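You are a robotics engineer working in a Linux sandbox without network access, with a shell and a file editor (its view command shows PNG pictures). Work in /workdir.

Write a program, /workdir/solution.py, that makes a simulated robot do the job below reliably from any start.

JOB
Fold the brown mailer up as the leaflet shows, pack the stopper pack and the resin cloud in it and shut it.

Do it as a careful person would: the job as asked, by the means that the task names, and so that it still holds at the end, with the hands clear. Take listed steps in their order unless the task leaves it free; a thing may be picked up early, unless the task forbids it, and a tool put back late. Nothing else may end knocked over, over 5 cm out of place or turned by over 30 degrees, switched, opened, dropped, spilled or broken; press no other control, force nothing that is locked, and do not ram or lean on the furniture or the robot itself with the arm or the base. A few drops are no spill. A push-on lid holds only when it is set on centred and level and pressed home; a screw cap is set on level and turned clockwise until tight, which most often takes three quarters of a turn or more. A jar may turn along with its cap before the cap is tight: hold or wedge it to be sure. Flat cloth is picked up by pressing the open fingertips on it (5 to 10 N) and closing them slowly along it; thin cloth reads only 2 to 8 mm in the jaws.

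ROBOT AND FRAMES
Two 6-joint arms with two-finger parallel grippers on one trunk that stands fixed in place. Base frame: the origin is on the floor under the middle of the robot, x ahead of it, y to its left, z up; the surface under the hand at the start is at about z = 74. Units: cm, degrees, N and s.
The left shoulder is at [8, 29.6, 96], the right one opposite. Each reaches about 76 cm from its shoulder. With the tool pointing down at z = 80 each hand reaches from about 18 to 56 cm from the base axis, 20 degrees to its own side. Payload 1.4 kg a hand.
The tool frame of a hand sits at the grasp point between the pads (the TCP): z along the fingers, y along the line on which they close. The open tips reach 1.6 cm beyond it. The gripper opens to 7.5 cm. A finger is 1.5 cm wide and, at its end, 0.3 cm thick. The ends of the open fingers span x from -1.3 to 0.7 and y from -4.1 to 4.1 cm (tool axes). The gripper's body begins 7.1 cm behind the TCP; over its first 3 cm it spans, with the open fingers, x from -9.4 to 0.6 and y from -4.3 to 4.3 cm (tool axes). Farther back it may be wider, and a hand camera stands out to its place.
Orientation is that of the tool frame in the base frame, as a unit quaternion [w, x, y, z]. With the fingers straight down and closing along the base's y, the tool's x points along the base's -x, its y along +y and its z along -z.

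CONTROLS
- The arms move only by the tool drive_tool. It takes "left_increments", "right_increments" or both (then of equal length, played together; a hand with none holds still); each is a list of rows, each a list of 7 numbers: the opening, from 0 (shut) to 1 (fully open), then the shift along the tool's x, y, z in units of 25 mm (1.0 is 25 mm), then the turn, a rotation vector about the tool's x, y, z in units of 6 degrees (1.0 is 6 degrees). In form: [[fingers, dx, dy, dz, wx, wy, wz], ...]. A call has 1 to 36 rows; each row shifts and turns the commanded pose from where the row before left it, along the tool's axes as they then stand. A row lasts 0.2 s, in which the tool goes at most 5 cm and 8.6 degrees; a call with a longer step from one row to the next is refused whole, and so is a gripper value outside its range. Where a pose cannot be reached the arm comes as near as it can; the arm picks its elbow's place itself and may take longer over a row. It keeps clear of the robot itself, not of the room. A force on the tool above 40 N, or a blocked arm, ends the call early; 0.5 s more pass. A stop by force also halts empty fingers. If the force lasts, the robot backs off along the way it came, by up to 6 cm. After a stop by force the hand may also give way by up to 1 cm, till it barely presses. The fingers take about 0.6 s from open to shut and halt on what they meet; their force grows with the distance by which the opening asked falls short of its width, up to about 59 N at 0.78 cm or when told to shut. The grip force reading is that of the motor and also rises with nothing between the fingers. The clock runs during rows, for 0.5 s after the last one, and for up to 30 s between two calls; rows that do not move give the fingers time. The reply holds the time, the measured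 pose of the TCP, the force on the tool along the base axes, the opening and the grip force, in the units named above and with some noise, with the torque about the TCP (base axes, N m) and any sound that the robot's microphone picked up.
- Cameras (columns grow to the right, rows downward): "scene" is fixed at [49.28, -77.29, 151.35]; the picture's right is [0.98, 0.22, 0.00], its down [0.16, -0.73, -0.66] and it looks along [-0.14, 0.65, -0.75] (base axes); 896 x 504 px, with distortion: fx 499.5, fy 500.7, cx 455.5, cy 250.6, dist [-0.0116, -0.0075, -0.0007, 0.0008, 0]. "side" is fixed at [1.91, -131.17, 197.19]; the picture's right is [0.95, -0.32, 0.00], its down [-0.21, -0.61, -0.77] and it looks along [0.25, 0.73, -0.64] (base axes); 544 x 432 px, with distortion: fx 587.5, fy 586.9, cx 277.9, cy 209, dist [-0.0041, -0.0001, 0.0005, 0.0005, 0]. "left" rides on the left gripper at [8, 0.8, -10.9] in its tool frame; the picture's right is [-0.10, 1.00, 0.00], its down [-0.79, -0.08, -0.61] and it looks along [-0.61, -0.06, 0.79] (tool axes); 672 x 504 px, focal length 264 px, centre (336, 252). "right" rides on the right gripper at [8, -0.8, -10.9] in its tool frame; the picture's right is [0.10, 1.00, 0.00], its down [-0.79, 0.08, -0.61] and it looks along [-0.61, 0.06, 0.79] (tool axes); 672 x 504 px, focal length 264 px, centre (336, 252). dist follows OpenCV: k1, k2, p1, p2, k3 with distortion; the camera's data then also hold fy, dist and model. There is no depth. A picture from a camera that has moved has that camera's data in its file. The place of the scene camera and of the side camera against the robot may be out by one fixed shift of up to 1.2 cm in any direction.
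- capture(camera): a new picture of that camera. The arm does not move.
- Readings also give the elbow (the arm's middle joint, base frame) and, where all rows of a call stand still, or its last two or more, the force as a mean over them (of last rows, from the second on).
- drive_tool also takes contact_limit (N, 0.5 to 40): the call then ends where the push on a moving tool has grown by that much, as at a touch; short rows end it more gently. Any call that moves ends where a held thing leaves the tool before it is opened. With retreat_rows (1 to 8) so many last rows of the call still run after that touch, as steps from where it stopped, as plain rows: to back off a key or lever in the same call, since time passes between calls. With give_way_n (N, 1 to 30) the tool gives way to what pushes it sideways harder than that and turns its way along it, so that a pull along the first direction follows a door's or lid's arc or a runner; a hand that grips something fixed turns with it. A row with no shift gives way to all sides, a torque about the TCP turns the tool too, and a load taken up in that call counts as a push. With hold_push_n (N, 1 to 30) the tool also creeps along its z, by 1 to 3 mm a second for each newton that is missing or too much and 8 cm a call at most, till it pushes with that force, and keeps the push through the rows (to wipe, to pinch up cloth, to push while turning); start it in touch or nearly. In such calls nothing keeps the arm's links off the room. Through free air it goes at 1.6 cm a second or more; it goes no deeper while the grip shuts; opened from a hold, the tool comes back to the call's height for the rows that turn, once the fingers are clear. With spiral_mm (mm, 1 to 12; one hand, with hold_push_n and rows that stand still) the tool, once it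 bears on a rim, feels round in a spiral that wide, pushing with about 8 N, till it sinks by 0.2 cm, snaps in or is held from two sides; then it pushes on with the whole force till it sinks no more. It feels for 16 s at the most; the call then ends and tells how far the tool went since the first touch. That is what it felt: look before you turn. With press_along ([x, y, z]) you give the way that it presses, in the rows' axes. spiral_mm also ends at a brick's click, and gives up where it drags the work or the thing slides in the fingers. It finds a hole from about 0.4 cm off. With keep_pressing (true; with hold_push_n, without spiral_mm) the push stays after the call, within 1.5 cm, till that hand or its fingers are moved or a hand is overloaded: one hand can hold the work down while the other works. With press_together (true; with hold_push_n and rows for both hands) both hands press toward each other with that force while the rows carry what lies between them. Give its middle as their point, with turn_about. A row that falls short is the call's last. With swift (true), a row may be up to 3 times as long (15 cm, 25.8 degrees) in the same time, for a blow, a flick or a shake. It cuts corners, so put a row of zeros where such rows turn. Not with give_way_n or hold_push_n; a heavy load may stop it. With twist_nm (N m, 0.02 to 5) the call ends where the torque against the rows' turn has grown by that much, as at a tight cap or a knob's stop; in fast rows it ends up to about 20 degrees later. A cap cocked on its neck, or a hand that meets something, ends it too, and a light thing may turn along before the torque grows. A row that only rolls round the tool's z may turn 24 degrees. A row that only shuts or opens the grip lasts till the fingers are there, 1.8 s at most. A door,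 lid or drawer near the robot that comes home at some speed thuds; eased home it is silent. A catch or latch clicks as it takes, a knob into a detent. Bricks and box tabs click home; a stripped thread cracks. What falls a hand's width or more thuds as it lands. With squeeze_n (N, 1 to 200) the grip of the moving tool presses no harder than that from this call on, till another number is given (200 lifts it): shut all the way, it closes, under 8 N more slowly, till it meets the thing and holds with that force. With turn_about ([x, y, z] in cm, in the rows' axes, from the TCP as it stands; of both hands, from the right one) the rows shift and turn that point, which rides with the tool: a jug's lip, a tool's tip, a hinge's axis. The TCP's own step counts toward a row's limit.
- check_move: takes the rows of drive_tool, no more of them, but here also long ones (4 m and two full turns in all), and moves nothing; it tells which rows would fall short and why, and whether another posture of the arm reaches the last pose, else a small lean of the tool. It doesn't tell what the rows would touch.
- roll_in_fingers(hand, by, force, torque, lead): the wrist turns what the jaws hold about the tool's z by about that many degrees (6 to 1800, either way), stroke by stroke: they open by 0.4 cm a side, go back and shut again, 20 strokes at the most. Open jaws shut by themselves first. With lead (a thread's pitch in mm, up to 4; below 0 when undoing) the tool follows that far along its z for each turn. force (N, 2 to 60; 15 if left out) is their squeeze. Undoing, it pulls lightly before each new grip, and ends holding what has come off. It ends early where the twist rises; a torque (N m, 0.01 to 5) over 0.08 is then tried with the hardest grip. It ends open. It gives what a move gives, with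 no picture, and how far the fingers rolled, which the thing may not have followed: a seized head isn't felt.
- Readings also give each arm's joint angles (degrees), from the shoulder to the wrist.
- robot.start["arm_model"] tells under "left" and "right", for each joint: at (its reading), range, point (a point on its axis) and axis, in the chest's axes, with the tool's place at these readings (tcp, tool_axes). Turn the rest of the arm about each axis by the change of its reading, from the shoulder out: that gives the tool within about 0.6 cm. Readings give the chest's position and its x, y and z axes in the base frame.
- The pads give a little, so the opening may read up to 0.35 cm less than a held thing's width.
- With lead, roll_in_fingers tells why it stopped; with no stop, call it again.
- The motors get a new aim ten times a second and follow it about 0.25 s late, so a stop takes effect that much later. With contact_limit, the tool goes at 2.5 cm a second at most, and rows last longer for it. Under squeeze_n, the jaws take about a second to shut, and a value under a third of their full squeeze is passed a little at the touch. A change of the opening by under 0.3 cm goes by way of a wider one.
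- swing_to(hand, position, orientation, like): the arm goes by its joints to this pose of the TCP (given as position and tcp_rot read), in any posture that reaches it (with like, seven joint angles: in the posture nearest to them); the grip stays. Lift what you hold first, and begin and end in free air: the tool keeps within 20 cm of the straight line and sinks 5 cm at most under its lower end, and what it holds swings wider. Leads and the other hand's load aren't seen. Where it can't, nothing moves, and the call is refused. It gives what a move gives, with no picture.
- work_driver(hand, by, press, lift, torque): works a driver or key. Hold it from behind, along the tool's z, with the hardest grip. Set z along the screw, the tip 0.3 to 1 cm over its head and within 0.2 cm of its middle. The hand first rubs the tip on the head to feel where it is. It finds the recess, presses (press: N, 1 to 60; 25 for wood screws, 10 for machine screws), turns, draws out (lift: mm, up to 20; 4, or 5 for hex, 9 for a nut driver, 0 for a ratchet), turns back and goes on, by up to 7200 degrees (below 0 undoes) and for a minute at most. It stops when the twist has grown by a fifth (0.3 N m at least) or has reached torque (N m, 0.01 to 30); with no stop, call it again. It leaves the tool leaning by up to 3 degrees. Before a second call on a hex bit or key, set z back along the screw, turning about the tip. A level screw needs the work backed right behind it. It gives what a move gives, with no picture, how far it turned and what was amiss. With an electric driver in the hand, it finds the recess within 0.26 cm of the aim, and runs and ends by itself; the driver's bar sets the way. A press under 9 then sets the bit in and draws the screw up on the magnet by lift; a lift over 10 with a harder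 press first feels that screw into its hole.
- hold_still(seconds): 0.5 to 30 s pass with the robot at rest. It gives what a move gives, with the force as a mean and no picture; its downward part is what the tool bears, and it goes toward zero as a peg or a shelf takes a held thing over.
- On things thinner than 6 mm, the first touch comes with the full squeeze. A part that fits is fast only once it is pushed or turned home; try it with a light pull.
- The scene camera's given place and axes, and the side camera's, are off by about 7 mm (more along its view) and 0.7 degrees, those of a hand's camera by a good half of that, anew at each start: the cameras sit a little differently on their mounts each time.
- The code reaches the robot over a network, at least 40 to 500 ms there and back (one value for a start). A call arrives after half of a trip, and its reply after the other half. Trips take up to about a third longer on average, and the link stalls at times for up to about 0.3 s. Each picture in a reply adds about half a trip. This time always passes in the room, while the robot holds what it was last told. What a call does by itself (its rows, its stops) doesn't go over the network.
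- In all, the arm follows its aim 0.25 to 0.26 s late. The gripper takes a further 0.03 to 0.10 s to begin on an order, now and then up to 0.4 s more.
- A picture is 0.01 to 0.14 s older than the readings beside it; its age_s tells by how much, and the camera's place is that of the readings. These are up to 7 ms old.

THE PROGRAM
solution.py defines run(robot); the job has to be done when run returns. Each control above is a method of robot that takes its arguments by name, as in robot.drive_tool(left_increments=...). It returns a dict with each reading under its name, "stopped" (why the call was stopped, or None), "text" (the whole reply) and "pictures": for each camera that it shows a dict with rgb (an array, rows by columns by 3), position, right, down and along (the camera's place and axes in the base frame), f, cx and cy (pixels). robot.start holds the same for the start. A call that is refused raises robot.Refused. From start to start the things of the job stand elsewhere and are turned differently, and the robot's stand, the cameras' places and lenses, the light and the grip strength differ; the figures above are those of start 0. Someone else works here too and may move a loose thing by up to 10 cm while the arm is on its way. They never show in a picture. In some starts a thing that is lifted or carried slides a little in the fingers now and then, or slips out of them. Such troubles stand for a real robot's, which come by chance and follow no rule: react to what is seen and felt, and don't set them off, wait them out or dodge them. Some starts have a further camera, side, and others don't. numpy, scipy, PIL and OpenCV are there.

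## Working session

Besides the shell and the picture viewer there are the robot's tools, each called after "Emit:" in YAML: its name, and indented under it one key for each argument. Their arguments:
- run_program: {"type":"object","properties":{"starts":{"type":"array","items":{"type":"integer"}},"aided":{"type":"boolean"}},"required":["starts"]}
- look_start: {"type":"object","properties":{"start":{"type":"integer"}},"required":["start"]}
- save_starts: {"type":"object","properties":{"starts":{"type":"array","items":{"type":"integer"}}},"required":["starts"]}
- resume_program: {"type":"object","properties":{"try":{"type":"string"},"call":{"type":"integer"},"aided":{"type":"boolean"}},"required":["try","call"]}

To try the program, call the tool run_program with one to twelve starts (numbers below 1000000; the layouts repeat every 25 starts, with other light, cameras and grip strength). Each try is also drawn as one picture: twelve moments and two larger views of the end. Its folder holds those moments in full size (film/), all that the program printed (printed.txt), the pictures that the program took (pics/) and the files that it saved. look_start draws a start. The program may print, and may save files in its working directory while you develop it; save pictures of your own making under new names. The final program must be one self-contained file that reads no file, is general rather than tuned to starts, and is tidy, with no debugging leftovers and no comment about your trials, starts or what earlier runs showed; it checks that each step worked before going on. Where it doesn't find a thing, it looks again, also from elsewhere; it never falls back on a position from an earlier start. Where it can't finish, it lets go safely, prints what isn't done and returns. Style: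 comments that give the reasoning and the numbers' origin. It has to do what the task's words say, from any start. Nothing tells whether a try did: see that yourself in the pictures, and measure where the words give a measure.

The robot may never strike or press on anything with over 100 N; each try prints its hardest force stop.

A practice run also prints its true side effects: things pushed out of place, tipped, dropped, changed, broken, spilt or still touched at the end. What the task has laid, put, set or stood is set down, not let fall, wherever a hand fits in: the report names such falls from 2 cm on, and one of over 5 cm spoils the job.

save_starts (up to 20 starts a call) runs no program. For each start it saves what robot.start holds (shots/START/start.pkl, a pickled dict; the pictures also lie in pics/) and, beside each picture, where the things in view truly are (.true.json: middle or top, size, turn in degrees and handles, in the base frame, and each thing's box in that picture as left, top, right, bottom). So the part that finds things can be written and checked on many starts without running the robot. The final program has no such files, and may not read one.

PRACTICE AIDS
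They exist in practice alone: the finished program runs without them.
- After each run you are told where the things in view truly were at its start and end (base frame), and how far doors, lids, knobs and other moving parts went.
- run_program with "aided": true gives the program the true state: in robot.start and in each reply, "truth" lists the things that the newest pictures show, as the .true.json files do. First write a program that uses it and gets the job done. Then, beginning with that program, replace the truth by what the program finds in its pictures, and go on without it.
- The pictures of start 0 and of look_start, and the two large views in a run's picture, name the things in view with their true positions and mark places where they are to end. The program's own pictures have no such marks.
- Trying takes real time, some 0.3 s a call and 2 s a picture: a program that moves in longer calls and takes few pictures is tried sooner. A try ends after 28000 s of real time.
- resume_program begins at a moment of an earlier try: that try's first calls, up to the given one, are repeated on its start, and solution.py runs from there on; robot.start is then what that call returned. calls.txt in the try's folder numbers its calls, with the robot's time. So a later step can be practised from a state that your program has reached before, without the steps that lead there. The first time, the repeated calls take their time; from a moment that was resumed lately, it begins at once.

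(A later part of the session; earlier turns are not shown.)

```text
truly, parts that move: brown mailer left back ear turns from 90 (shut) to 0 (open) degrees: -0 at the start, -18.4 to 155.3 on the way, 89.5 at the end; brown mailer left wall top turns from 90 (shut) to 0 (open) degrees: -0 at the start, -0 to 95.4 on the way, 80.5 at the end; brown mailer left inner wall turns from 90 (shut) to 0 (open) degrees: -0 at the start, -0 to 108.7 on the way, 98.8 at the end; brown mailer left outer wall turns from 90 (shut) to 0 (open) degrees: -0 at the start, -0.4 to 90.4 on the way, 89.6 at the end; brown mailer left lid wing turns from 90 (shut) to 0 (open) degrees: -0 at the start, -0 to 172 on the way, 89.6 at the end; brown mailer left front ear turns from 90 (shut) to 0 (open) degrees: -0 at the start, -9.8 to 165.1 on the way, 89.5 at the end; brown mailer back wall turns from 90 (shut) to 0 (open) degrees: -0.1 at the start, -0.5 to 140.7 on the way, 91.2 at the end; brown mailer lid turns from 90 (shut) to 0 (open) degrees: 0 at the start, -1.1 to 91.5 on the way, 91.4 at the end

start 25: the program ran to its end; ended at 983 s after 341 calls; force stops 0; side effects: none; picture: runs/081_start25/film.png
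truly, at the start (base frame, cm): brown mailer middle [44.7, 9.5, 74.1], turned -96.0 degrees; stopper pack middle [35.6, -30.9, 75.0], turned 92.0 degrees; brown mailer inside top [45.1, 9.5, 74.3], turned -96.0 degrees; resin cloud middle [40.2, 46.5, 74.9], turned -17.0 degrees; long gold ray middle [35.9, -50.7, 74.6], turned 93.0 degrees; brown mailer left front ear middle [37.7, 21.0, 74.1], turned to -0.0 degrees (shut 90.0, open 0.0); long gold ray middle [41.1, -50.7, 74.6], turned 88.0 degrees; round mirror middle [47.5, -38.0, 74.7], turned -90.0 degrees; brown mailer front wall middle [36.5, 10.3, 74.1], turned to 0.0 degrees (shut 90.0, open 0.0); brown mailer left outer wall middle [45.9, 21.5, 74.1], turned to -0.0 degrees (shut 90.0, open 0.0); long gold ray middle [46.0, -50.7, 74.6], turned 91.0 degrees; brown mailer left wall top middle [46.3, 24.9, 74.1], turned to -0.0 degrees (shut 90.0, open 0.0); brown mailer left inner wall middle [46.6, 28.3, 74.1], turned to -0.0 degrees (shut 90.0, open 0.0); long gold ray middle [51.1, -50.7, 74.6], turned 87.0 degrees; brown mailer left back ear middle [53.9, 19.4, 74.1], turned to 0.0 degrees (shut 90.0, open 0.0); brown mailer right front ear middle [35.5, -0.4, 74.1], turned to -0.0 degrees (shut 90.0, open 0.0)
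truly, at the end (base frame, cm): brown mailer middle [45.8, 4.1, 74.1], turned -104.0 degrees; stopper pack middle [45.5, 0.5, 75.3], turned 165.0 degrees; brown mailer inside top [46.2, 4.0, 74.3], turned -104.0 degrees; resin cloud middle [47.0, 7.0, 75.2], turned -19.0 degrees; brown mailer left front ear middle [45.0, 13.1, 77.2], turned to 89.5 degrees (shut 90.0, open 0.0); brown mailer left wall top middle [47.9, 12.4, 80.5], turned to 80.3 degrees (shut 90.0, open 0.0); round mirror middle [47.5, -38.0, 74.7], turned -90.0 degrees; brown mailer front wall middle [40.7, 5.4, 77.3], turned to 89.1 degrees (shut 90.0, open 0.0); brown mailer left outer wall middle [47.9, 12.7, 77.3], turned to 89.6 degrees (shut 90.0, open 0.0); brown mailer left inner wall middle [47.8, 12.0, 77.5], turned to 99.0 degrees (shut 90.0, open 0.0); brown mailer left lid wing middle [47.8, 11.5, 77.9], turned to 91.1 degrees (shut 90.0, open 0.0); long gold ray middle [35.9, -50.7, 74.6], turned 93.0 degrees; brown mailer right wall top middle [43.7, -4.1, 80.5], turned to 80.3 degrees (shut 90.0, open 0.0); brown mailer tuck flap middle [41.0, 5.3, 77.2], turned to 88.1 degrees (shut 90.0, open 0.0); brown mailer right front ear middle [40.8, -3.4, 77.2], turned to 89.5 degrees (shut 90.0, open 0.0); brown mailer right outer wall middle [43.6, -4.4, 77.3], turned to 89.6 degrees (shut 90.0, open 0.0)
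truly, parts that move: brown mailer left front ear turns from 90 (shut) to 0 (open) degrees: -0 at the start, -7.9 to 156.7 on the way, 89.5 at the end; brown mailer front wall turns from 90 (shut) to 0 (open) degrees: 0 at the start, 0 to 140.3 on the way, 89.1 at the end; brown mailer left outer wall turns from 90 (shut) to 0 (open) degrees: -0 at the start, -0 to 90.4 on the way, 89.6 at the end; brown mailer left wall top turns from 90 (shut) to 0 (open) degrees: -0 at the start, -0.5 to 93.8 on the way, 80.3 at the end; brown mailer left inner wall turns from 90 (shut) to 0 (open) degrees: -0 at the start, -0 to 106.8 on the way, 99 at the end; brown mailer left back ear turns from 90 (shut) to 0 (open) degrees: 0 at the start, -17.5 to 157.4 on the way, 89.4 at the end; brown mailer right front ear turns from 90 (shut) to 0 (open) degrees: -0 at the start, -7.9 to 154.1 on the way, 89.5 at the end; brown mailer right inner wall turns from 90 (shut) to 0 (open) degrees: -0 at the start, -0 to 100 on the way, 98.9 at the end

start 26: the program ran to its end; ended at 927 s after 354 calls; force stops 0; side effects: none; picture: runs/081_start26/film.png
truly, at the start (base frame, cm): brown mailer middle [38.2, 9.1, 74.2], turned -69.0 degrees; stopper pack middle [33.8, -15.6, 75.0], turned 65.0 degrees; brown mailer inside top [38.6, 9.3, 74.3], turned -69.0 degrees; resin cloud middle [37.4, 38.4, 74.9], turned 119.0 degrees; brown mailer left wall top middle [32.7, 23.6, 74.2], turned to -0.0 degrees (shut 90.0, open 0.0); brown mailer left inner wall middle [31.5, 26.8, 74.2], turned to -0.0 degrees (shut 90.0, open 0.0); brown mailer left outer wall middle [34.0, 20.4, 74.2], turned to 0.0 degrees (shut 90.0, open 0.0); brown mailer left back ear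 middle [42.0, 22.1, 74.2], turned to -0.0 degrees (shut 90.0, open 0.0); round mirror middle [42.5, -43.0, 74.7], turned -90.0 degrees; brown mailer left lid wing middle [50.0, 24.3, 74.2], turned to -0.0 degrees (shut 90.0, open 0.0); brown mailer left front ear middle [26.8, 16.3, 74.2], turned to -0.0 degrees (shut 90.0, open 0.0); long gold ray middle [30.9, -55.7, 74.6], turned 93.0 degrees; long gold ray middle [36.1, -55.7, 74.6], turned 88.0 degrees; brown mailer back wall middle [46.0, 12.0, 74.2], turned to -0.0 degrees (shut 90.0, open 0.0); long gold ray middle [41.0, -55.7, 74.6], turned 91.0 degrees; brown mailer lid middle [53.6, 14.9, 74.2], turned to -0.0 degrees (shut 90.0, open 0.0)
truly, at the end (base frame, cm): brown mailer middle [41.4, 1.7, 74.1], turned -103.0 degrees; stopper pack middle [41.3, -1.5, 75.3], turned -15.0 degrees; brown mailer inside top [41.8, 1.6, 74.3], turned -103.0 degrees; resin cloud middle [42.7, 5.3, 75.2], turned 170.0 degrees; brown mailer right wall top middle [39.5, -6.6, 80.5], turned to 80.9 degrees (shut 90.0, open 0.0); brown mailer left front ear middle [40.5, 10.6, 77.2], turned to 89.5 degrees (shut 90.0, open 0.0); brown mailer left wall top middle [43.4, 10.0, 80.5], turned to 80.2 degrees (shut 90.0, open 0.0); brown mailer right front ear middle [36.6, -5.9, 77.2], turned to 89.5 degrees (shut 90.0, open 0.0); round mirror middle [42.5, -43.0, 74.7], turned -90.0 degrees; brown mailer right outer wall middle [39.4, -6.9, 77.3], turned to 89.6 degrees (shut 90.0, open 0.0); brown mailer right inner wall middle [39.5, -6.2, 77.5], turned to 98.3 degrees (shut 90.0, open 0.0); brown mailer left outer wall middle [43.4, 10.3, 77.3], turned to 89.6 degrees (shut 90.0, open 0.0); brown mailer right lid wing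 middle [39.8, -5.8, 77.9], turned to 90.5 degrees (shut 90.0, open 0.0); brown mailer left inner wall middle [43.3, 9.6, 77.5], turned to 99.0 degrees (shut 90.0, open 0.0); brown mailer left lid wing middle [43.3, 9.1, 77.9], turned to 90.0 degrees (shut 90.0, open 0.0); brown mailer right back ear middle [42.2, -7.2, 77.1], turned to 89.5 degrees (shut 90.0, open 0.0)
truly, parts that move: brown mailer left wall top turns from 90 (shut) to 0 (open) degrees: -0 at the start, -0.6 to 94.4 on the way, 80.2 at the end; brown mailer left inner wall turns from 90 (shut) to 0 (open) degrees: -0 at the start, -0 to 101.3 on the way, 99 at the end; brown mailer left outer wall turns from 90 (shut) to 0 (open) degrees: 0 at the start, 0 to 90.4 on the way, 89.6 at the end; brown mailer left back ear turns from 90 (shut) to 0 (open) degrees: -0 at the start, -18.7 to 150 on the way, 89.4 at the end; brown mailer left lid wing turns from 90 (shut) to 0 (open) degrees: -0 at the start, -28.1 to 172 on the way, 90 at the end; brown mailer left front ear turns from 90 (shut) to 0 (open) degrees: -0 at the start, -9 to 162.1 on the way, 89.5 at the end; brown mailer back wall turns from 90 (shut) to 0 (open) degrees: -0 at the start, -0.1 to 138 on the way, 91.2 at the end; brown mailer lid turns from 90 (shut) to 0 (open) degrees: -0 at the start, -1.1 to 91.5 on the way, 91.4 at the end

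start 29: the program ran to its end; ended at 1079 s after 395 calls; force stops 1, the hardest at 41 N; side effects: none; picture: runs/081_start29/film.png
truly, at the start (base frame, cm): brown mailer middle [40.7, -0.4, 74.1], turned -73.0 degrees; stopper pack middle [37.9, -25.5, 75.0], turned -40.0 degrees; brown mailer inside top [41.1, -0.3, 74.3], turned -73.0 degrees; resin cloud middle [49.7, 21.4, 74.9], turned 58.0 degrees; brown mailer right front ear middle [36.1, -13.1, 74.1], turned to -0.0 degrees (shut 90.0, open 0.0); brown mailer right wall top middle [45.3, -15.2, 74.1], turned to -0.0 degrees (shut 90.0, open 0.0); brown mailer right outer wall middle [44.3, -11.9, 74.1], turned to -0.0 degrees (shut 90.0, open 0.0); brown mailer right inner wall middle [46.4, -18.5, 74.1], turned to -0.0 degrees (shut 90.0, open 0.0); brown mailer front wall middle [32.8, -2.9, 74.1], turned to 0.0 degrees (shut 90.0, open 0.0); brown mailer right back ear middle [51.7, -8.3, 74.1], turned to 0.0 degrees (shut 90.0, open 0.0); brown mailer left wall top middle [36.1, 14.3, 74.1], turned to -0.0 degrees (shut 90.0, open 0.0); brown mailer left inner wall middle [35.1, 17.6, 74.1], turned to -0.0 degrees (shut 90.0, open 0.0); brown mailer left front ear middle [29.7, 7.4, 74.1], turned to -0.0 degrees (shut 90.0, open 0.0); brown mailer left outer wall middle [37.1, 11.0, 74.1], turned to -0.0 degrees (shut 90.0, open 0.0); brown mailer back wall middle [48.7, 2.0, 74.1], turned to -0.0 degrees (shut 90.0, open 0.0); brown mailer left back ear middle [45.3, 12.3, 74.1], turned to 0.0 degrees (shut 90.0, open 0.0)
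truly, at the end (base frame, cm): brown mailer middle [27.8, -3.2, 74.1], turned -103.0 degrees; stopper pack middle [28.3, -5.5, 75.3], turned -13.0 degrees; brown mailer inside top [28.2, -3.3, 74.3], turned -103.0 degrees; resin cloud middle [29.5, 0.3, 75.2], turned -11.0 degrees; brown mailer right lid wing middle [27.4, -13.0, 83.9], turned to 31.3 degrees (shut 90.0, open 0.0); brown mailer right wall top middle [24.9, -16.1, 79.0], turned to 51.5 degrees (shut 90.0, open 0.0); brown mailer right inner wall middle [25.6, -13.2, 80.0], turned to 69.9 degrees (shut 90.0, open 0.0); brown mailer right outer wall middle [25.4, -14.0, 76.4], turned to 45.4 degrees (shut 90.0, open 0.0); brown mailer right back ear middle [29.0, -12.1, 77.3], turned to 92.5 degrees (shut 90.0, open 0.0); brown mailer right front ear middle [23.1, -10.8, 77.2], turned to 92.1 degrees (shut 90.0, open 0.0); brown mailer tuck flap middle [25.6, -2.7, 87.0], turned to 94.4 degrees (shut 90.0, open 0.0); brown mailer lid middle [30.5, -3.8, 84.6], turned to 36.6 degrees (shut 90.0, open 0.0); brown mailer left lid wing middle [30.3, 4.1, 83.3], turned to 90.3 degrees (shut 90.0, open 0.0); brown mailer left wall top middle [29.7, 5.1, 80.5], turned to 80.5 degrees (shut 90.0, open 0.0); brown mailer left front ear middle [26.8, 5.7, 77.2], turned to 89.4 degrees (shut 90.0, open 0.0); brown mailer left outer wall middle [29.7, 5.4, 77.3], turned to 89.6 degrees (shut 90.0, open 0.0)
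truly, parts that move: brown mailer right front ear turns from 90 (shut) to 0 (open) degrees: -0 at the start, -8.6 to 160.3 on the way, 92.1 at the end; brown mailer right wall top turns from 90 (shut) to 0 (open) degrees: -0 at the start, -0 to 99.3 on the way, 51.5 at the end; brown mailer right outer wall turns from 90 (shut) to 0 (open) degrees: -0 at the start, -2.4 to 90.5 on the way, 45.4 at the end; brown mailer right inner wall turns from 90 (shut) to 0 (open) degrees: -0 at the start, -0 to 109 on the way, 69.9 at the end; brown mailer front wall turns from 90 (shut) to 0 (open) degrees: 0 at the start, 0 to 140.6 on the way, 88.9 at the end; brown mailer right back ear turns from 90 (shut) to 0 (open) degrees: 0 at the start, -6.6 to 158.9 on the way, 92.5 at the end; brown mailer left wall top turns from 90 (shut) to 0 (open) degrees: -0 at the start, -0.9 to 94 on the way, 80.5 at the end; brown mailer left inner wall turns from 90 (shut) to 0 (open) degrees: -0 at the start, -0 to 104.8 on the way, 98.7 at the end

start 32: the program ran to its end; ended at 868 s after 326 calls; force stops 0; side effects: none; picture: runs/081_start32/film.png
truly, at the start (base frame, cm): brown mailer middle [38.6, 2.9, 74.1], turned -117.0 degrees; stopper pack middle [37.1, -33.3, 75.0], turned -101.0 degrees; brown mailer inside top [39.0, 2.7, 74.3], turned -117.0 degrees; resin cloud middle [36.6, 35.0, 74.9], turned 94.0 degrees; brown mailer right wall top middle [31.6, -11.0, 74.1], turned to -0.0 degrees (shut 90.0, open 0.0); brown mailer right inner wall middle [30.1, -14.0, 74.1], turned to -0.0 degrees (shut 90.0, open 0.0); brown mailer right outer wall middle [33.2, -7.9, 74.1], turned to -0.0 degrees (shut 90.0, open 0.0); brown mailer right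 front ear middle [26.5, -3.1, 74.1], turned to -0.0 degrees (shut 90.0, open 0.0); brown mailer right back ear middle [41.0, -10.4, 74.1], turned to 0.0 degrees (shut 90.0, open 0.0); brown mailer left front ear middle [36.1, 16.1, 74.1], turned to -0.0 degrees (shut 90.0, open 0.0); brown mailer front wall middle [31.2, 6.6, 74.1], turned to 0.0 degrees (shut 90.0, open 0.0); brown mailer right lid wing middle [48.8, -13.5, 74.1], turned to 0.0 degrees (shut 90.0, open 0.0); brown mailer left outer wall middle [44.0, 13.6, 74.1], turned to -0.0 degrees (shut 90.0, open 0.0); brown mailer back wall middle [46.0, -0.9, 74.1], turned to -0.0 degrees (shut 90.0, open 0.0); brown mailer left wall top middle [45.6, 16.7, 74.1], turned to -0.0 degrees (shut 90.0, open 0.0); brown mailer left inner wall middle [47.1, 19.7, 74.1], turned to -0.0 degrees (shut 90.0, open 0.0)
truly, at the end (base frame, cm): brown mailer middle [46.8, 0.4, 74.1], turned -71.0 degrees; stopper pack middle [48.9, -3.1, 75.3], turned -163.0 degrees; brown mailer inside top [47.2, 0.5, 74.3], turned -71.0 degrees; resin cloud middle [45.9, 3.4, 75.2], turned 21.0 degrees; brown mailer left wall top middle [44.0, 8.4, 80.5], turned to 80.4 degrees (shut 90.0, open 0.0); brown mailer left front ear middle [41.2, 7.4, 77.2], turned to 89.5 degrees (shut 90.0, open 0.0); brown mailer left outer wall middle [43.9, 8.7, 77.3], turned to 89.6 degrees (shut 90.0, open 0.0); brown mailer left inner wall middle [44.1, 8.1, 77.5], turned to 98.8 degrees (shut 90.0, open 0.0); brown mailer left lid wing middle [44.4, 7.7, 77.9], turned to 89.8 degrees (shut 90.0, open 0.0); brown mailer left back ear middle [46.7, 9.3, 77.1], turned to 89.5 degrees (shut 90.0, open 0.0); round mirror middle [47.5, -43.0, 74.7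], turned -90.0 degrees; brown mailer right front ear middle [46.9, -8.6, 77.2], turned to 89.5 degrees (shut 90.0, open 0.0); brown mailer right wall top middle [49.6, -7.7, 80.5], turned to 81.1 degrees (shut 90.0, open 0.0); long gold ray middle [35.9, -55.7, 74.6], turned 93.0 degrees; brown mailer front wall middle [41.9, -1.4, 77.3], turned to 88.8 degrees (shut 90.0, open 0.0); brown mailer tuck flap middle [42.2, -1.2, 77.2], turned to 88.1 degrees (shut 90.0, open 0.0)
truly, parts that move: brown mailer right wall top turns from 90 (shut) to 0 (open) degrees: -0 at the start, -0.1 to 99.3 on the way, 81.1 at the end; brown mailer right inner wall turns from 90 (shut) to 0 (open) degrees: -0 at the start, -0 to 104.9 on the way, 98.2 at the end; brown mailer right outer wall turns from 90 (shut) to 0 (open) degrees: -0 at the start, -0.9 to 90.4 on the way, 89.6 at the end; brown mailer right front ear turns from 90 (shut) to 0 (open) degrees: -0 at the start, -6.7 to 161.6 on the way, 89.5 at the end; brown mailer right back ear turns from 90 (shut) to 0 (open) degrees: 0 at the start, -5.6 to 156.5 on the way, 89.4 at the end; brown mailer left front ear turns from 90 (shut) to 0 (open) degrees: -0 at the start, -6.7 to 161.2 on the way, 89.5 at the end; brown mailer front wall turns from 90 (shut) to 0 (open) degrees: 0 at the start, 0 to 139.7 on the way, 88.8 at the end; brown mailer right lid wing turns from 90 (shut) to 0 (open) degrees: 0 at the start, 0 to 172 on the way, 90.1 at the end

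start 34: the program ran to its end; ended at 1037 s after 360 calls; force stops 0; side effects: none; picture: runs/081_start34/film.png
truly, at the start (base frame, cm): brown mailer middle [51.5, 6.7, 74.2], turned 37.0 degrees; stopper pack middle [39.2, -24.1, 75.0], turned 158.0 degrees; brown mailer inside top [51.3, 7.0, 74.3], turned 37.0 degrees; resin cloud middle [63.6, 37.9, 74.9], turned -139.0 degrees; brown mailer left inner wall middle [36.5, -4.7, 74.2], turned to -0.0 degrees (shut 90.0, open 0.0); brown mailer left wall top middle [39.2, -2.6, 74.2], turned to -0.0 degrees (shut 90.0, open 0.0); brown mailer tuck flap middle [36.9, 26.0, 74.1], turned to 0.0 degrees (shut 90.0, open 0.0); brown mailer left lid wing middle [33.6, 13.8, 74.2], turned to -0.0 degrees (shut 90.0, open 0.0); brown mailer lid middle [41.6, 19.8, 74.2], turned to -0.0 degrees (shut 90.0, open 0.0); brown mailer left outer wall middle [42.0, -0.5, 74.2], turned to 0.0 degrees (shut 90.0, open 0.0); brown mailer left front ear middle [47.9, -6.3, 74.2], turned to -0.0 degrees (shut 90.0, open 0.0); brown mailer left back ear middle [38.0, 6.7, 74.2], turned to -0.0 degrees (shut 90.0, open 0.0); brown mailer back wall middle [46.5, 13.3, 74.2], turned to -0.0 degrees (shut 90.0, open 0.0); brown mailer right lid wing middle [49.6, 25.8, 74.2], turned to -0.0 degrees (shut 90.0, open 0.0); brown mailer right back ear middle [55.2, 19.7, 74.2], turned to -0.0 degrees (shut 90.0, open 0.0); brown mailer front wall middle [56.5, 0.1, 74.2], turned to -0.0 degrees (shut 90.0, open 0.0)
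truly, at the end (base frame, cm): brown mailer middle [46.1, 2.9, 74.1], turned -74.0 degrees; stopper pack middle [48.0, -0.9, 75.3], turned -166.0 degrees; brown mailer inside top [46.5, 3.0, 74.3], turned -74.0 degrees; resin cloud middle [45.7, 6.0, 75.2], turned -162.0 degrees; brown mailer left wall top middle [43.8, 11.1, 80.5], turned to 80.1 degrees (shut 90.0, open 0.0); brown mailer left front ear middle [40.8, 10.2, 77.3], turned to 89.4 degrees (shut 90.0, open 0.0); brown mailer left outer wall middle [43.7, 11.4, 77.3], turned to 89.6 degrees (shut 90.0, open 0.0); brown mailer left inner wall middle [43.9, 10.7, 77.5], turned to 99.2 degrees (shut 90.0, open 0.0); brown mailer left lid wing middle [44.1, 10.3, 77.9], turned to 90.7 degrees (shut 90.0, open 0.0); brown mailer left back ear middle [46.5, 11.9, 77.1], turned to 89.5 degrees (shut 90.0, open 0.0); brown mailer right front ear middle [45.5, -6.1, 77.3], turned to 89.4 degrees (shut 90.0, open 0.0); brown mailer right wall top middle [48.5, -5.3, 80.5], turned to 80.4 degrees (shut 90.0, open 0.0); brown mailer front wall middle [41.0, 1.4, 77.3], turned to 87.1 degrees (shut 90.0, open 0.0); brown mailer tuck flap middle [41.4, 1.5, 77.2], turned to 88.1 degrees (shut 90.0, open 0.0); brown mailer lid middle [46.1, 2.9, 80.2], turned to 91.4 degrees (shut 90.0, open 0.0); brown mailer right outer wall middle [48.6, -5.6, 77.3], turned to 89.6 degrees (shut 90.0, open 0.0)
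truly, parts that move: brown mailer left inner wall turns from 90 (shut) to 0 (open) degrees: -0 at the start, -0.1 to 108.7 on the way, 99.2 at the end; brown mailer left wall top turns from 90 (shut) to 0 (open) degrees: -0 at the start, -0 to 94.7 on the way, 80.1 at the end; brown mailer tuck flap turns from 90 (shut) to 0 (open) degrees: 0 at the start, 0 to 114.9 on the way, 88.1 at the end; brown mailer left lid wing turns from 90 (shut) to 0 (open) degrees: -0 at the start, -32.9 to 172 on the way, 90.7 at the end; brown mailer lid turns from 90 (shut) to 0 (open) degrees: -0 at the start, -1 to 91.4 on the way, 91.4 at the end; brown mailer left outer wall turns from 90 (shut) to 0 (open) degrees: 0 at the start, -0.1 to 90.5 on the way, 89.6 at the end; brown mailer left front ear turns from 90 (shut) to 0 (open) degrees: -0 at the start, -11.9 to 163.3 on the way, 89.4 at the end; brown mailer left back ear turns from 90 (shut) to 0 (open) degrees: -0 at the start, -18.8 to 156.5 on the way, 89.5 at the end

start 40: the program ran to its end; ended at 843 s after 304 calls; force stops 0; side effects: none; picture: runs/081_start40/film.png
truly, at the start (base frame, cm): brown mailer middle [39.1, 11.0, 74.2], turned -71.0 degrees; stopper pack middle [43.8, -23.3, 75.0], turned 85.0 degrees; brown mailer inside top [39.4, 11.1, 74.3], turned -71.0 degrees; resin cloud middle [51.0, 46.2, 74.9], turned 49.0 degrees; brown mailer left inner wall middle [32.9, 28.8, 74.2], turned to -0.0 degrees (shut 90.0, open 0.0); brown mailer left wall top middle [34.0, 25.6, 74.2], turned to -0.0 degrees (shut 90.0, open 0.0); brown mailer right front ear middle [34.9, -1.8, 74.2], turned to -0.0 degrees (shut 90.0, open 0.0); brown mailer left outer wall middle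 [35.1, 22.3, 74.2], turned to 0.0 degrees (shut 90.0, open 0.0); brown mailer left front ear middle [27.8, 18.5, 74.2], turned to -0.0 degrees (shut 90.0, open 0.0); brown mailer front wall middle [31.2, 8.3, 74.2], turned to -0.0 degrees (shut 90.0, open 0.0); brown mailer left back ear middle [43.3, 23.8, 74.2], turned to -0.0 degrees (shut 90.0, open 0.0); brown mailer right outer wall middle [43.0, -0.4, 74.2], turned to 0.0 degrees (shut 90.0, open 0.0); brown mailer right wall top middle [44.1, -3.6, 74.2], turned to -0.0 degrees (shut 90.0, open 0.0); brown mailer right inner wall middle [45.2, -6.9, 74.2], turned to -0.0 degrees (shut 90.0, open 0.0); brown mailer back wall middle [46.9, 13.7, 74.2], turned to -0.0 degrees (shut 90.0, open 0.0); brown mailer left lid wing middle [51.3, 25.8, 74.2], turned to -0.0 degrees (shut 90.0, open 0.0)
truly, at the end (base frame, cm): brown mailer middle [45.7, 3.9, 74.1], turned -106.0 degrees; stopper pack middle [45.2, -0.2, 75.3], turned -20.0 degrees; brown mailer inside top [46.1, 3.8, 74.3], turned -106.0 degrees; resin cloud middle [47.1, 6.8, 75.2], turned -14.0 degrees; brown mailer left front ear middle [45.3, 12.9, 77.2], turned to 89.5 degrees (shut 90.0, open 0.0); brown mailer left wall top middle [48.1, 12.1, 80.5], turned to 80.8 degrees (shut 90.0, open 0.0); brown mailer front wall middle [40.7, 5.4, 77.3], turned to 89.1 degrees (shut 90.0, open 0.0); round mirror middle [47.5, -38.0, 74.7], turned -90.0 degrees; long gold ray middle [35.9, -50.7, 74.6], turned 93.0 degrees; brown mailer tuck flap middle [41.0, 5.3, 77.3], turned to 88.9 degrees (shut 90.0, open 0.0); brown mailer left outer wall middle [48.2, 12.4, 77.3], turned to 89.6 degrees (shut 90.0, open 0.0); brown mailer left lid wing middle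 [48.0, 11.3, 78.0], turned to 89.8 degrees (shut 90.0, open 0.0); brown mailer left inner wall middle [48.0, 11.8, 77.5], turned to 98.5 degrees (shut 90.0, open 0.0); brown mailer right wall top middle [43.4, -4.2, 80.5], turned to 80.9 degrees (shut 90.0, open 0.0); brown mailer right front ear middle [40.6, -3.4, 77.2], turned to 89.5 degrees (shut 90.0, open 0.0); brown mailer lid middle [45.7, 3.9, 80.3], turned to 90.8 degrees (shut 90.0, open 0.0)
truly, parts that move: brown mailer left inner wall turns from 90 (shut) to 0 (open) degrees: -0 at the start, -0 to 103.8 on the way, 98.5 at the end; brown mailer left wall top turns from 90 (shut) to 0 (open) degrees: -0 at the start, -0.2 to 93.6 on the way, 80.8 at the end; brown mailer right front ear turns from 90 (shut) to 0 (open) degrees: -0 at the start, -8.2 to 150.7 on the way, 89.5 at the end; brown mailer left outer wall turns from 90 (shut) to 0 (open) degrees: 0 at the start, -0.3 to 90.4 on the way, 89.6 at the end; brown mailer left front ear turns from 90 (shut) to 0 (open) degrees: -0 at the start, -8.2 to 164.2 on the way, 89.5 at the end; brown mailer front wall turns from 90 (shut) to 0 (open) degrees: -0 at the start, -0 to 140.4 on the way, 89.1 at the end; brown mailer left back ear turns from 90 (shut) to 0 (open) degrees: -0 at the start, -18.1 to 160.1 on the way, 89.4 at the end; brown mailer right outer wall turns from 90 (shut) to 0 (open) degrees: 0 at the start, -1.6 to 90.5 on the way, 89.6 at the end

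start 43: the program ran to its end; ended at 977 s after 357 calls; force stops 1, the hardest at 40 N; side effects: none; picture: runs/081_start43/film.png
truly, at the start (base frame, cm): brown mailer middle [43.5, -8.5, 74.2], turned -105.0 degrees; stopper pack middle [50.9, -34.8, 75.0], turned 27.0 degrees; brown mailer inside top [43.9, -8.6, 74.3], turned -105.0 degrees; resin cloud middle [54.5, 33.7, 74.9], turned 156.0 degrees; brown mailer right front ear middle [32.8, -16.7, 74.2], turned to -0.0 degrees (shut 90.0, open 0.0); brown mailer right outer wall middle [40.3, -20.1, 74.2], turned to 0.0 degrees (shut 90.0, open 0.0); brown mailer right wall top middle [39.4, -23.5, 74.2], turned to -0.0 degrees (shut 90.0, open 0.0); brown mailer left front ear middle [38.5, 4.0, 74.2], turned to -0.0 degrees (shut 90.0, open 0.0); brown mailer right inner wall middle [38.5, -26.7, 74.2], turned to -0.0 degrees (shut 90.0, open 0.0); brown mailer front wall middle [35.5, -6.3, 74.2], turned to -0.0 degrees (shut 90.0, open 0.0); brown mailer right back ear middle [48.5, -21.1, 74.2], turned to -0.0 degrees (shut 90.0, open 0.0); brown mailer left wall top middle [47.6, 6.4, 74.2], turned to -0.0 degrees (shut 90.0, open 0.0); brown mailer left outer wall middle [46.6, 3.0, 74.2], turned to 0.0 degrees (shut 90.0, open 0.0); brown mailer left inner wall middle [48.5, 9.7, 74.2], turned to -0.0 degrees (shut 90.0, open 0.0); brown mailer back wall middle [51.5, -10.7, 74.2], turned to -0.0 degrees (shut 90.0, open 0.0); brown mailer right lid wing middle [56.7, -22.5, 74.2], turned to -0.0 degrees (shut 90.0, open 0.0)
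truly, at the end (base frame, cm): brown mailer middle [49.2, -4.1, 74.1], turned -109.0 degrees; stopper pack middle [48.7, -7.4, 75.3], turned -20.0 degrees; brown mailer inside top [49.6, -4.2, 74.3], turned -109.0 degrees; brown mailer right wall top middle [46.4, -12.1, 80.5], turned to 82.6 degrees (shut 90.0, open 0.0); brown mailer right front ear middle [43.6, -11.1, 77.2], turned to 89.4 degrees (shut 90.0, open 0.0); brown mailer right outer wall middle [46.3, -12.4, 77.3], turned to 89.6 degrees (shut 90.0, open 0.0); brown mailer right inner wall middle [46.5, -11.7, 77.5], turned to 96.7 degrees (shut 90.0, open 0.0); brown mailer right lid wing middle [46.8, -11.4, 77.9], turned to 90.5 degrees (shut 90.0, open 0.0); brown mailer right back ear middle [49.1, -13.0, 77.1], turned to 89.5 degrees (shut 90.0, open 0.0); brown mailer front wall middle [44.3, -2.3, 77.3], turned to 89.1 degrees (shut 90.0, open 0.0); brown mailer tuck flap middle [44.6, -2.4, 77.2], turned to 88.1 degrees (shut 90.0, open 0.0); brown mailer lid middle [49.3, -4.1, 80.2], turned to 91.4 degrees (shut 90.0, open 0.0); brown mailer left front ear middle [49.3, 4.9, 77.2], turned to 89.5 degrees (shut 90.0, open 0.0); brown mailer left wall top middle [52.1, 4.0, 80.5], turned to 79.6 degrees (shut 90.0, open 0.0); round mirror middle [52.5, -48.0, 74.7], turned -90.0 degrees; brown mailer left outer wall middle [52.2, 4.3, 77.3], turned to 89.6 degrees (shut 90.0, open 0.0)
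truly, parts that move: brown mailer right front ear turns from 90 (shut) to 0 (open) degrees: -0 at the start, -9.4 to 164.2 on the way, 89.4 at the end; brown mailer right outer wall turns from 90 (shut) to 0 (open) degrees: 0 at the start, -0.2 to 90.5 on the way, 89.6 at the end; brown mailer right wall top turns from 90 (shut) to 0 (open) degrees: -0 at the start, -0.3 to 99.2 on the way, 82.6 at the end; brown mailer left front ear turns from 90 (shut) to 0 (open) degrees: -0 at the start, -9.4 to 158.5 on the way, 89.5 at the end; brown mailer right inner wall turns from 90 (shut) to 0 (open) degrees: -0 at the start, -0 to 98 on the way, 96.7 at the end; brown mailer front wall turns from 90 (shut) to 0 (open) degrees: -0 at the start, -0 to 141 on the way, 89.1 at the end; brown mailer right back ear turns from 90 (shut) to 0 (open) degrees: -0 at the start, -6.5 to 161.7 on the way, 89.5 at the end; brown mailer left wall top turns from 90 (shut) to 0 (open) degrees: -0 at the start, -0.5 to 95.4 on the way, 79.6 at the end

start 37: the program ran to its end; ended at 740 s after 307 calls; force stops 0; side effects: none; picture: runs/081_start37/film.png
truly, at the start (base frame, cm): brown mailer middle [43.4, 8.9, 74.2], turned -106.0 degrees; stopper pack middle [51.1, -15.8, 75.0], turned 36.0 degrees; brown mailer inside top [43.8, 8.8, 74.3], turned -106.0 degrees; resin cloud middle [41.8, 35.0, 74.9], turned 140.0 degrees; brown mailer left front ear middle [38.6, 21.5, 74.2], turned to -0.0 degrees (shut 90.0, open 0.0); brown mailer right front ear middle [32.5, 0.9, 74.2], turned to -0.0 degrees (shut 90.0, open 0.0); brown mailer front wall middle [35.4, 11.2, 74.2], turned to -0.0 degrees (shut 90.0, open 0.0); brown mailer right wall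 top middle [39.0, -6.0, 74.2], turned to -0.0 degrees (shut 90.0, open 0.0); brown mailer right inner wall middle [38.1, -9.2, 74.2], turned to -0.0 degrees (shut 90.0, open 0.0); brown mailer right outer wall middle [40.0, -2.6, 74.2], turned to 0.0 degrees (shut 90.0, open 0.0); brown mailer left outer wall middle [46.7, 20.4, 74.2], turned to 0.0 degrees (shut 90.0, open 0.0); brown mailer left wall top middle [47.7, 23.8, 74.2], turned to -0.0 degrees (shut 90.0, open 0.0); brown mailer left inner wall middle [48.7, 27.0, 74.2], turned to -0.0 degrees (shut 90.0, open 0.0); brown mailer left back ear middle [54.2, 16.9, 74.2], turned to -0.0 degrees (shut 90.0, open 0.0); brown mailer right back ear middle [48.2, -3.7, 74.2], turned to -0.0 degrees (shut 90.0, open 0.0); brown mailer back wall middle [51.4, 6.6, 74.2], turned to -0.0 degrees (shut 90.0, open 0.0)
truly, at the end (base frame, cm): brown mailer middle [44.7, 6.6, 74.1], turned -99.0 degrees; stopper pack middle [60.7, -26.7, 75.0], turned 3.0 degrees; brown mailer inside top [45.1, 6.5, 74.3], turned -99.0 degrees; resin cloud middle [53.6, 40.4, 74.9], turned -166.0 degrees; brown mailer left front ear middle [42.7, 15.7, 77.5], turned to 85.6 degrees (shut 90.0, open 0.0); brown mailer left inner wall middle [46.3, 16.3, 80.8], turned to 70.3 degrees (shut 90.0, open 0.0); brown mailer left wall top middle [46.8, 19.1, 79.4], turned to 37.5 degrees (shut 90.0, open 0.0); brown mailer left outer wall middle [46.4, 17.2, 76.6], turned to 51.6 degrees (shut 90.0, open 0.0); brown mailer front wall middle [39.1, 7.5, 77.2], turned to 80.2 degrees (shut 90.0, open 0.0); brown mailer right inner wall middle [41.6, -12.1, 74.3], turned to 0.5 degrees (shut 90.0, open 0.0); brown mailer left lid wing middle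 [53.6, 15.2, 85.2], turned to -13.2 degrees (shut 90.0, open 0.0); brown mailer right wall top middle [42.1, -8.7, 74.2], turned to 0.4 degrees (shut 90.0, open 0.0); brown mailer left back ear middle [49.4, 14.4, 77.5], turned to 89.5 degrees (shut 90.0, open 0.0); brown mailer right front ear middle [39.8, -1.7, 77.5], turned to 79.1 degrees (shut 90.0, open 0.0); long gold ray middle [40.9, -50.7, 74.6], turned 93.0 degrees; brown mailer right lid wing middle [49.8, -4.4, 85.3], turned to 0.8 degrees (shut 90.0, open 0.0)
truly, parts that move: brown mailer left front ear turns from 90 (shut) to 0 (open) degrees: -0 at the start, -7.3 to 160.1 on the way, 85.6 at the end; brown mailer right front ear turns from 90 (shut) to 0 (open) degrees: -0 at the start, -7.3 to 155.3 on the way, 79.1 at the end; brown mailer front wall turns from 90 (shut) to 0 (open) degrees: -0 at the start, -0 to 140 on the way, 80.2 at the end; brown mailer right wall top turns from 90 (shut) to 0 (open) degrees: -0 at the start, -0 to 2.5 on the way, 0.4 at the end; brown mailer right inner wall turns from 90 (shut) to 0 (open) degrees: -0 at the start, -0 to 1.5 on the way, 0.5 at the end; brown mailer right outer wall turns from 90 (shut) to 0 (open) degrees: 0 at the start, -2.1 to 7.6 on the way, 0.4 at the end; brown mailer left outer wall turns from 90 (shut) to 0 (open) degrees: 0 at the start, -0.2 to 90.5 on the way, 51.6 at the end; brown mailer left wall top turns from 90 (shut) to 0 (open) degrees: -0 at the start, -0.3 to 73 on the way, 37.5 at the end

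start 30: the program ran to its end; ended at 940 s after 346 calls; force stops 0; side effects: none; picture: runs/081_start30/film.png
truly, at the start (base frame, cm): brown mailer middle [46.8, 10.2, 74.2], turned -106.0 degrees; stopper pack middle [38.6, -39.0, 75.0], turned -58.0 degrees; brown mailer inside top [47.2, 10.1, 74.3], turned -106.0 degrees; resin cloud middle [41.0, 35.0, 74.9], turned -106.0 degrees; long gold ray middle [35.9, -60.7, 74.6], turned 93.0 degrees; brown mailer front wall middle [38.9, 12.5, 74.2], turned to -0.0 degrees (shut 90.0, open 0.0); round mirror middle [47.5, -48.0, 74.7], turned -90.0 degrees; long gold ray middle [41.1, -60.7, 74.6], turned 88.0 degrees; brown mailer right front ear middle [36.0, 2.2, 74.2], turned to -0.0 degrees (shut 90.0, open 0.0); brown mailer left front ear middle [42.0, 22.8, 74.2], turned to -0.0 degrees (shut 90.0, open 0.0); long gold ray middle [46.0, -60.7, 74.6], turned 91.0 degrees; brown mailer right outer wall middle [43.5, -1.3, 74.2], turned to 0.0 degrees (shut 90.0, open 0.0); brown mailer left outer wall middle [50.1, 21.8, 74.2], turned to 0.0 degrees (shut 90.0, open 0.0); brown mailer right wall top middle [42.5, -4.6, 74.2], turned to -0.0 degrees (shut 90.0, open 0.0); long gold ray middle [51.1, -60.7, 74.6], turned 87.0 degrees; brown mailer left wall top middle [51.1, 25.1, 74.2], turned to -0.0 degrees (shut 90.0, open 0.0)
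truly, at the end (base frame, cm): brown mailer middle [45.1, -3.0, 74.1], turned -106.0 degrees; stopper pack middle [44.5, -6.5, 75.3], turned -22.0 degrees; brown mailer inside top [45.5, -3.1, 74.3], turned -106.0 degrees; resin cloud middle [46.0, 0.4, 75.2], turned 165.0 degrees; brown mailer right wall top middle [42.7, -11.2, 80.5], turned to 80.1 degrees (shut 90.0, open 0.0); brown mailer right front ear middle [39.9, -10.3, 77.2], turned to 89.5 degrees (shut 90.0, open 0.0); brown mailer right outer wall middle [42.6, -11.5, 77.3], turned to 89.6 degrees (shut 90.0, open 0.0); brown mailer right inner wall middle [42.8, -10.8, 77.5], turned to 99.1 degrees (shut 90.0, open 0.0); brown mailer right lid wing middle [43.1, -10.4, 77.9], turned to 91.1 degrees (shut 90.0, open 0.0); brown mailer right back ear middle [45.4, -11.9, 77.1], turned to 89.5 degrees (shut 90.0, open 0.0); brown mailer left front ear middle [44.7, 6.0, 77.2], turned to 89.5 degrees (shut 90.0, open 0.0); brown mailer left wall top middle [47.5, 5.2, 80.5], turned to 79.9 degrees (shut 90.0, open 0.0); brown mailer front wall middle [40.1, -1.5, 77.3], turned to 89.1 degrees (shut 90.0, open 0.0); brown mailer tuck flap middle [40.4, -1.6, 77.2], turned to 88.2 degrees (shut 90.0, open 0.0); brown mailer lid middle [45.1, -3.0, 80.2], turned to 91.4 degrees (shut 90.0, open 0.0); brown mailer left outer wall middle [47.6, 5.5, 77.3], turned to 89.6 degrees (shut 90.0, open 0.0)
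truly, parts that move: brown mailer front wall turns from 90 (shut) to 0 (open) degrees: -0 at the start, -0 to 140 on the way, 89.1 at the end; brown mailer right front ear turns from 90 (shut) to 0 (open) degrees: -0 at the start, -7.3 to 147.3 on the way, 89.5 at the end; brown mailer left front ear turns from 90 (shut) to 0 (open) degrees: -0 at the start, -7.3 to 163.3 on the way, 89.5 at the end; brown mailer right outer wall turns from 90 (shut) to 0 (open) degrees: 0 at the start, -1.2 to 90.4 on the way, 89.6 at the end; brown mailer left outer wall turns from 90 (shut) to 0 (open) degrees: 0 at the start, 0 to 90.4 on the way, 89.6 at the end; brown mailer right wall top turns from 90 (shut) to 0 (open) degrees: -0 at the start, -0 to 98.7 on the way, 80.1 at the end; brown mailer left wall top turns from 90 (shut) to 0 (open) degrees: -0 at the start, -0.6 to 92.4 on the way, 79.9 at the end; brown mailer right inner wall turns from 90 (shut) to 0 (open) degrees: -0 at the start, -0 to 107.9 on the way, 99.1 at the end
```

```bash
cd /workdir; ./brief 81; ./items 81
```

```text
25: @survey:35 gc17 @clear:48 S S 25(24) lost 82(83) 82(84) @front:118 80(80) @back:140 86(91) 86(90) @earsR:160 91(92) 94(91) @earsL:182 click 91(90) @sideL:206 click 90(90?) @sideR:227 gp19 in0 in27 gc15 in0 in26 @pack:273 95(91?) lost 94(92?) @wings:313 64(62) 91(92) @lid:339 @end:340
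26: @survey:35 gp31 gc21 @clear:61 S S 13(13) 34(34) 83(84) @front:130 80(80) @back:152 93(91) 94(94) @earsR:172 87(86) 92(94) @earsL:194 click 91(90) @sideL:218 lost 90(90?) @sideR:243 gp14 in0 in29 gc19 in0 in26 @pack:290 97(90?) 97(90) click 96(90) 94(91?) @wings:329 65(63) 91(91) @lid:352 @end:353
28: @survey:35 gp19 gc0 gc20 gc18 gc12 @clear:91 S reloc S S S S S 31(30) 83(84) @front:195 80(82) @back:217 94(93) 94(94) @earsR:237 94(92) 93(90) @earsL:259 F:stop 50(51) lost click F:stop 91(90) @sideL:297 51(52?) lost 91(90?) @sideR:334 gp18 in0 route16 in31 gc-2 gc17 gc14 gc18 in0 route17 in26 @pack:396 lost 93(90?) 92(90?) @wings:437 67(66) 92(91) @lid:461 @end:462
29: @survey:35 gp20 gc35 @clear:61 S reloc S 20(21) 83(84) @front:116 81(81) @back:138 93(92) 90(93) @earsR:158 90(89) 94(94) @earsL:180 click 91(90) @sideL:206 lost F:stop 91(90?) @sideR:232 gp22 in0 in28 gc20 in0 route16 in26 @pack:279 94(91?) reloc 96(93) @wings:321 55(55) reloc 9(7) reloc 10(15) lost reloc 21(24) LEANT F:the measured one 33(37) FAILED lid the crease 'lid' does not stay folded FAILED lid a move ended early: out of reach
30: @survey:35 gc28 @clear:48 S S 6(6) 24(23) lost 82(83) @front:119 80(81) @back:141 87(86) 86(86) @earsR:161 88(92) 94(95) @earsL:183 lost click 91(90) @sideL:208 lost lost click 90(90?) @sideR:233 gp41 in0 route16 in30 gc12 in0 route16 in26 @pack:280 98(91?) 99(91) lost 94(91?) @wings:320 63(62) 91(91) @lid:344 @end:345
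32: @survey:35 gc16 @clear:48 S S 19(20) lost 82(83) @front:105 80(81) @back:127 93(90) 90(94) @earsR:147 94(92) 92(94) @earsL:169 click 91(90) @sideL:193 click 91(90?) @sideR:216 gp16 in0 in29 gc20 in0 route16 in26 @pack:262 95(90?) 92(90?) @wings:300 63(62) 92(91) @lid:324 @end:325
34: @survey:35 @clear:35 S S S 25(24) lost 82(83) @front:114 77(77) @back:136 89(90) 86(88) @earsR:156 91(91) 97(95) @earsL:178 lost click 90(90) @sideL:204 click 90(90?) @sideR:229 gp19 in0 in0 gp17 in0 in0 gp28 in0 in30 gc23 in0 in26 @pack:296 95(91?) 95(93?) @wings:334 63(62) 92(91) @lid:358 @end:359
37: @survey:35 gp57 gc33 @clear:61 S reloc S 22(21) lost 83(83) @front:120 80(80) @back:142 87(87) 90(90) @earsR:162 94(93) 90(93) @earsL:184 lost 50(52) FAILED sideL the crease 'outerL' does not stay folded 50(52) FAILED sideL the crease 'outerL' does not stay folded
40: @survey:35 @clear:35 S 21(20) lost 82(83) @front:80 81(81) @back:102 94(93) 84(88) @earsR:122 96(93) 95(96) @earsL:144 click 80(90) @sideL:169 click 90(90?) @sideR:192 gp25 in0 in27 gc20 in0 in25 @pack:238 93(90?) 92(91?) @wings:277 68(67) 91(91) @lid:302 @end:303
43: @survey:35 @clear:35 S S S 22(22) lost 84(84) @front:101 81(81) @back:123 94(93) 97(96) @earsR:143 91(94) 94(92) @earsL:165 click 87(90) @sideL:191 click F:stop 90(90?) @sideR:218 gp59 in0 in28 gc14 in0 lost in0 gc10 in0 in0 gc18 in0 route16 in25 @pack:290 99(91?) 98(91) 92(91?) @wings:330 66(66) 91(91) @lid:355 @end:356
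44: @survey:35 gp7 @clear:48 S reloc S reloc S reloc S S 4(6) 27(26) lost 82(83) 83(84) @front:173 reloc 82(82) @back:198 92(90) 90(93) @earsR:218 88(90) 99(96) @earsL:241 click 91(90) @sideL:266 89(90?) @sideR:290 gp16 in0 in29 gc9 in0 route14 in25 @pack:337 94(90?) click 97(96?) @wings:389 62(61) 92(91) @lid:413 @end:414
45: @survey:35 gp58 gc3 gc18 @clear:67 S 28(27) lost 82(83) 83(85) @front:124 81(81) @back:146 87(90) 96(95) @earsR:166 92(93) 90(90) @earsL:188 click 90(90) @sideL:212 click 91(90?) @sideR:236 gp31 in0 in23 gc16 in0 in0 gc18 in0 route14 in25 @pack:290 94(90?) 92(90?) @wings:329 65(63) 90(92) @lid:353 @end:354
25  250:s(3.5,0.9,1.3,1) 271:r(-3.1,1.0,1.2,-1) 339:r(-3.1,0.5,1.2,-5)
26  267:s(3.0,0.9,1.3,1) 288:r(-3.7,1.0,1.2,1) 343:r(-3.7,0.6,1.2,2)
28  358:s(-2.8,0.9,1.3,0) 394:r(3.6,0.7,1.2,-1) 452:r(3.6,0.4,1.2,-2) 461:s(-2.8,0.6,1.3,-1)
29  256:s(3.2,0.9,1.3,-1) 277:r(-3.5,0.8,1.2,3) 297:s(1.6,0.9,1.3,0) 346:s(1.9,0.4,1.3,-1) 358:s(1.9,0.9,1.3,-1)
30  257:s(3.2,1.0,1.3,0) 278:r(-3.6,0.9,1.2,2) 309:s(3.6,0.5,1.3,-6) 309:r(-3.3,0.1,1.2,1)
32  239:s(3.6,1.0,1.3,1) 260:r(-3.0,0.9,1.2,1) 290:r(-3.1,0.4,1.2,2) 324:s(4.0,0.8,1.3,-2)
34  273:s(4.0,0.9,1.3,-2) 294:r(-3.0,1.0,1.2,2) 358:r(-3.1,0.5,1.2,2)
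37 
40  215:s(3.7,0.9,1.3,-2) 236:r(-3.2,0.9,1.2,1) 293:r(-3.1,0.5,1.2,2)
43  242:s(3.2,1.0,1.3,-1) 288:r(-3.4,0.9,1.2,3) 355:s(3.3,0.6,1.3,-1)
44  314:s(-2.9,0.8,1.3,0) 335:r(3.5,0.2,1.2,3) 345:r(3.9,0.3,1.8,-4) 404:s(-2.7,0.4,1.3,-10)
45  259:s(3.6,0.9,1.3,-1) 288:r(-3.1,0.2,1.2,-3) 319:r(-3.2,-0.4,1.3,-2)
```

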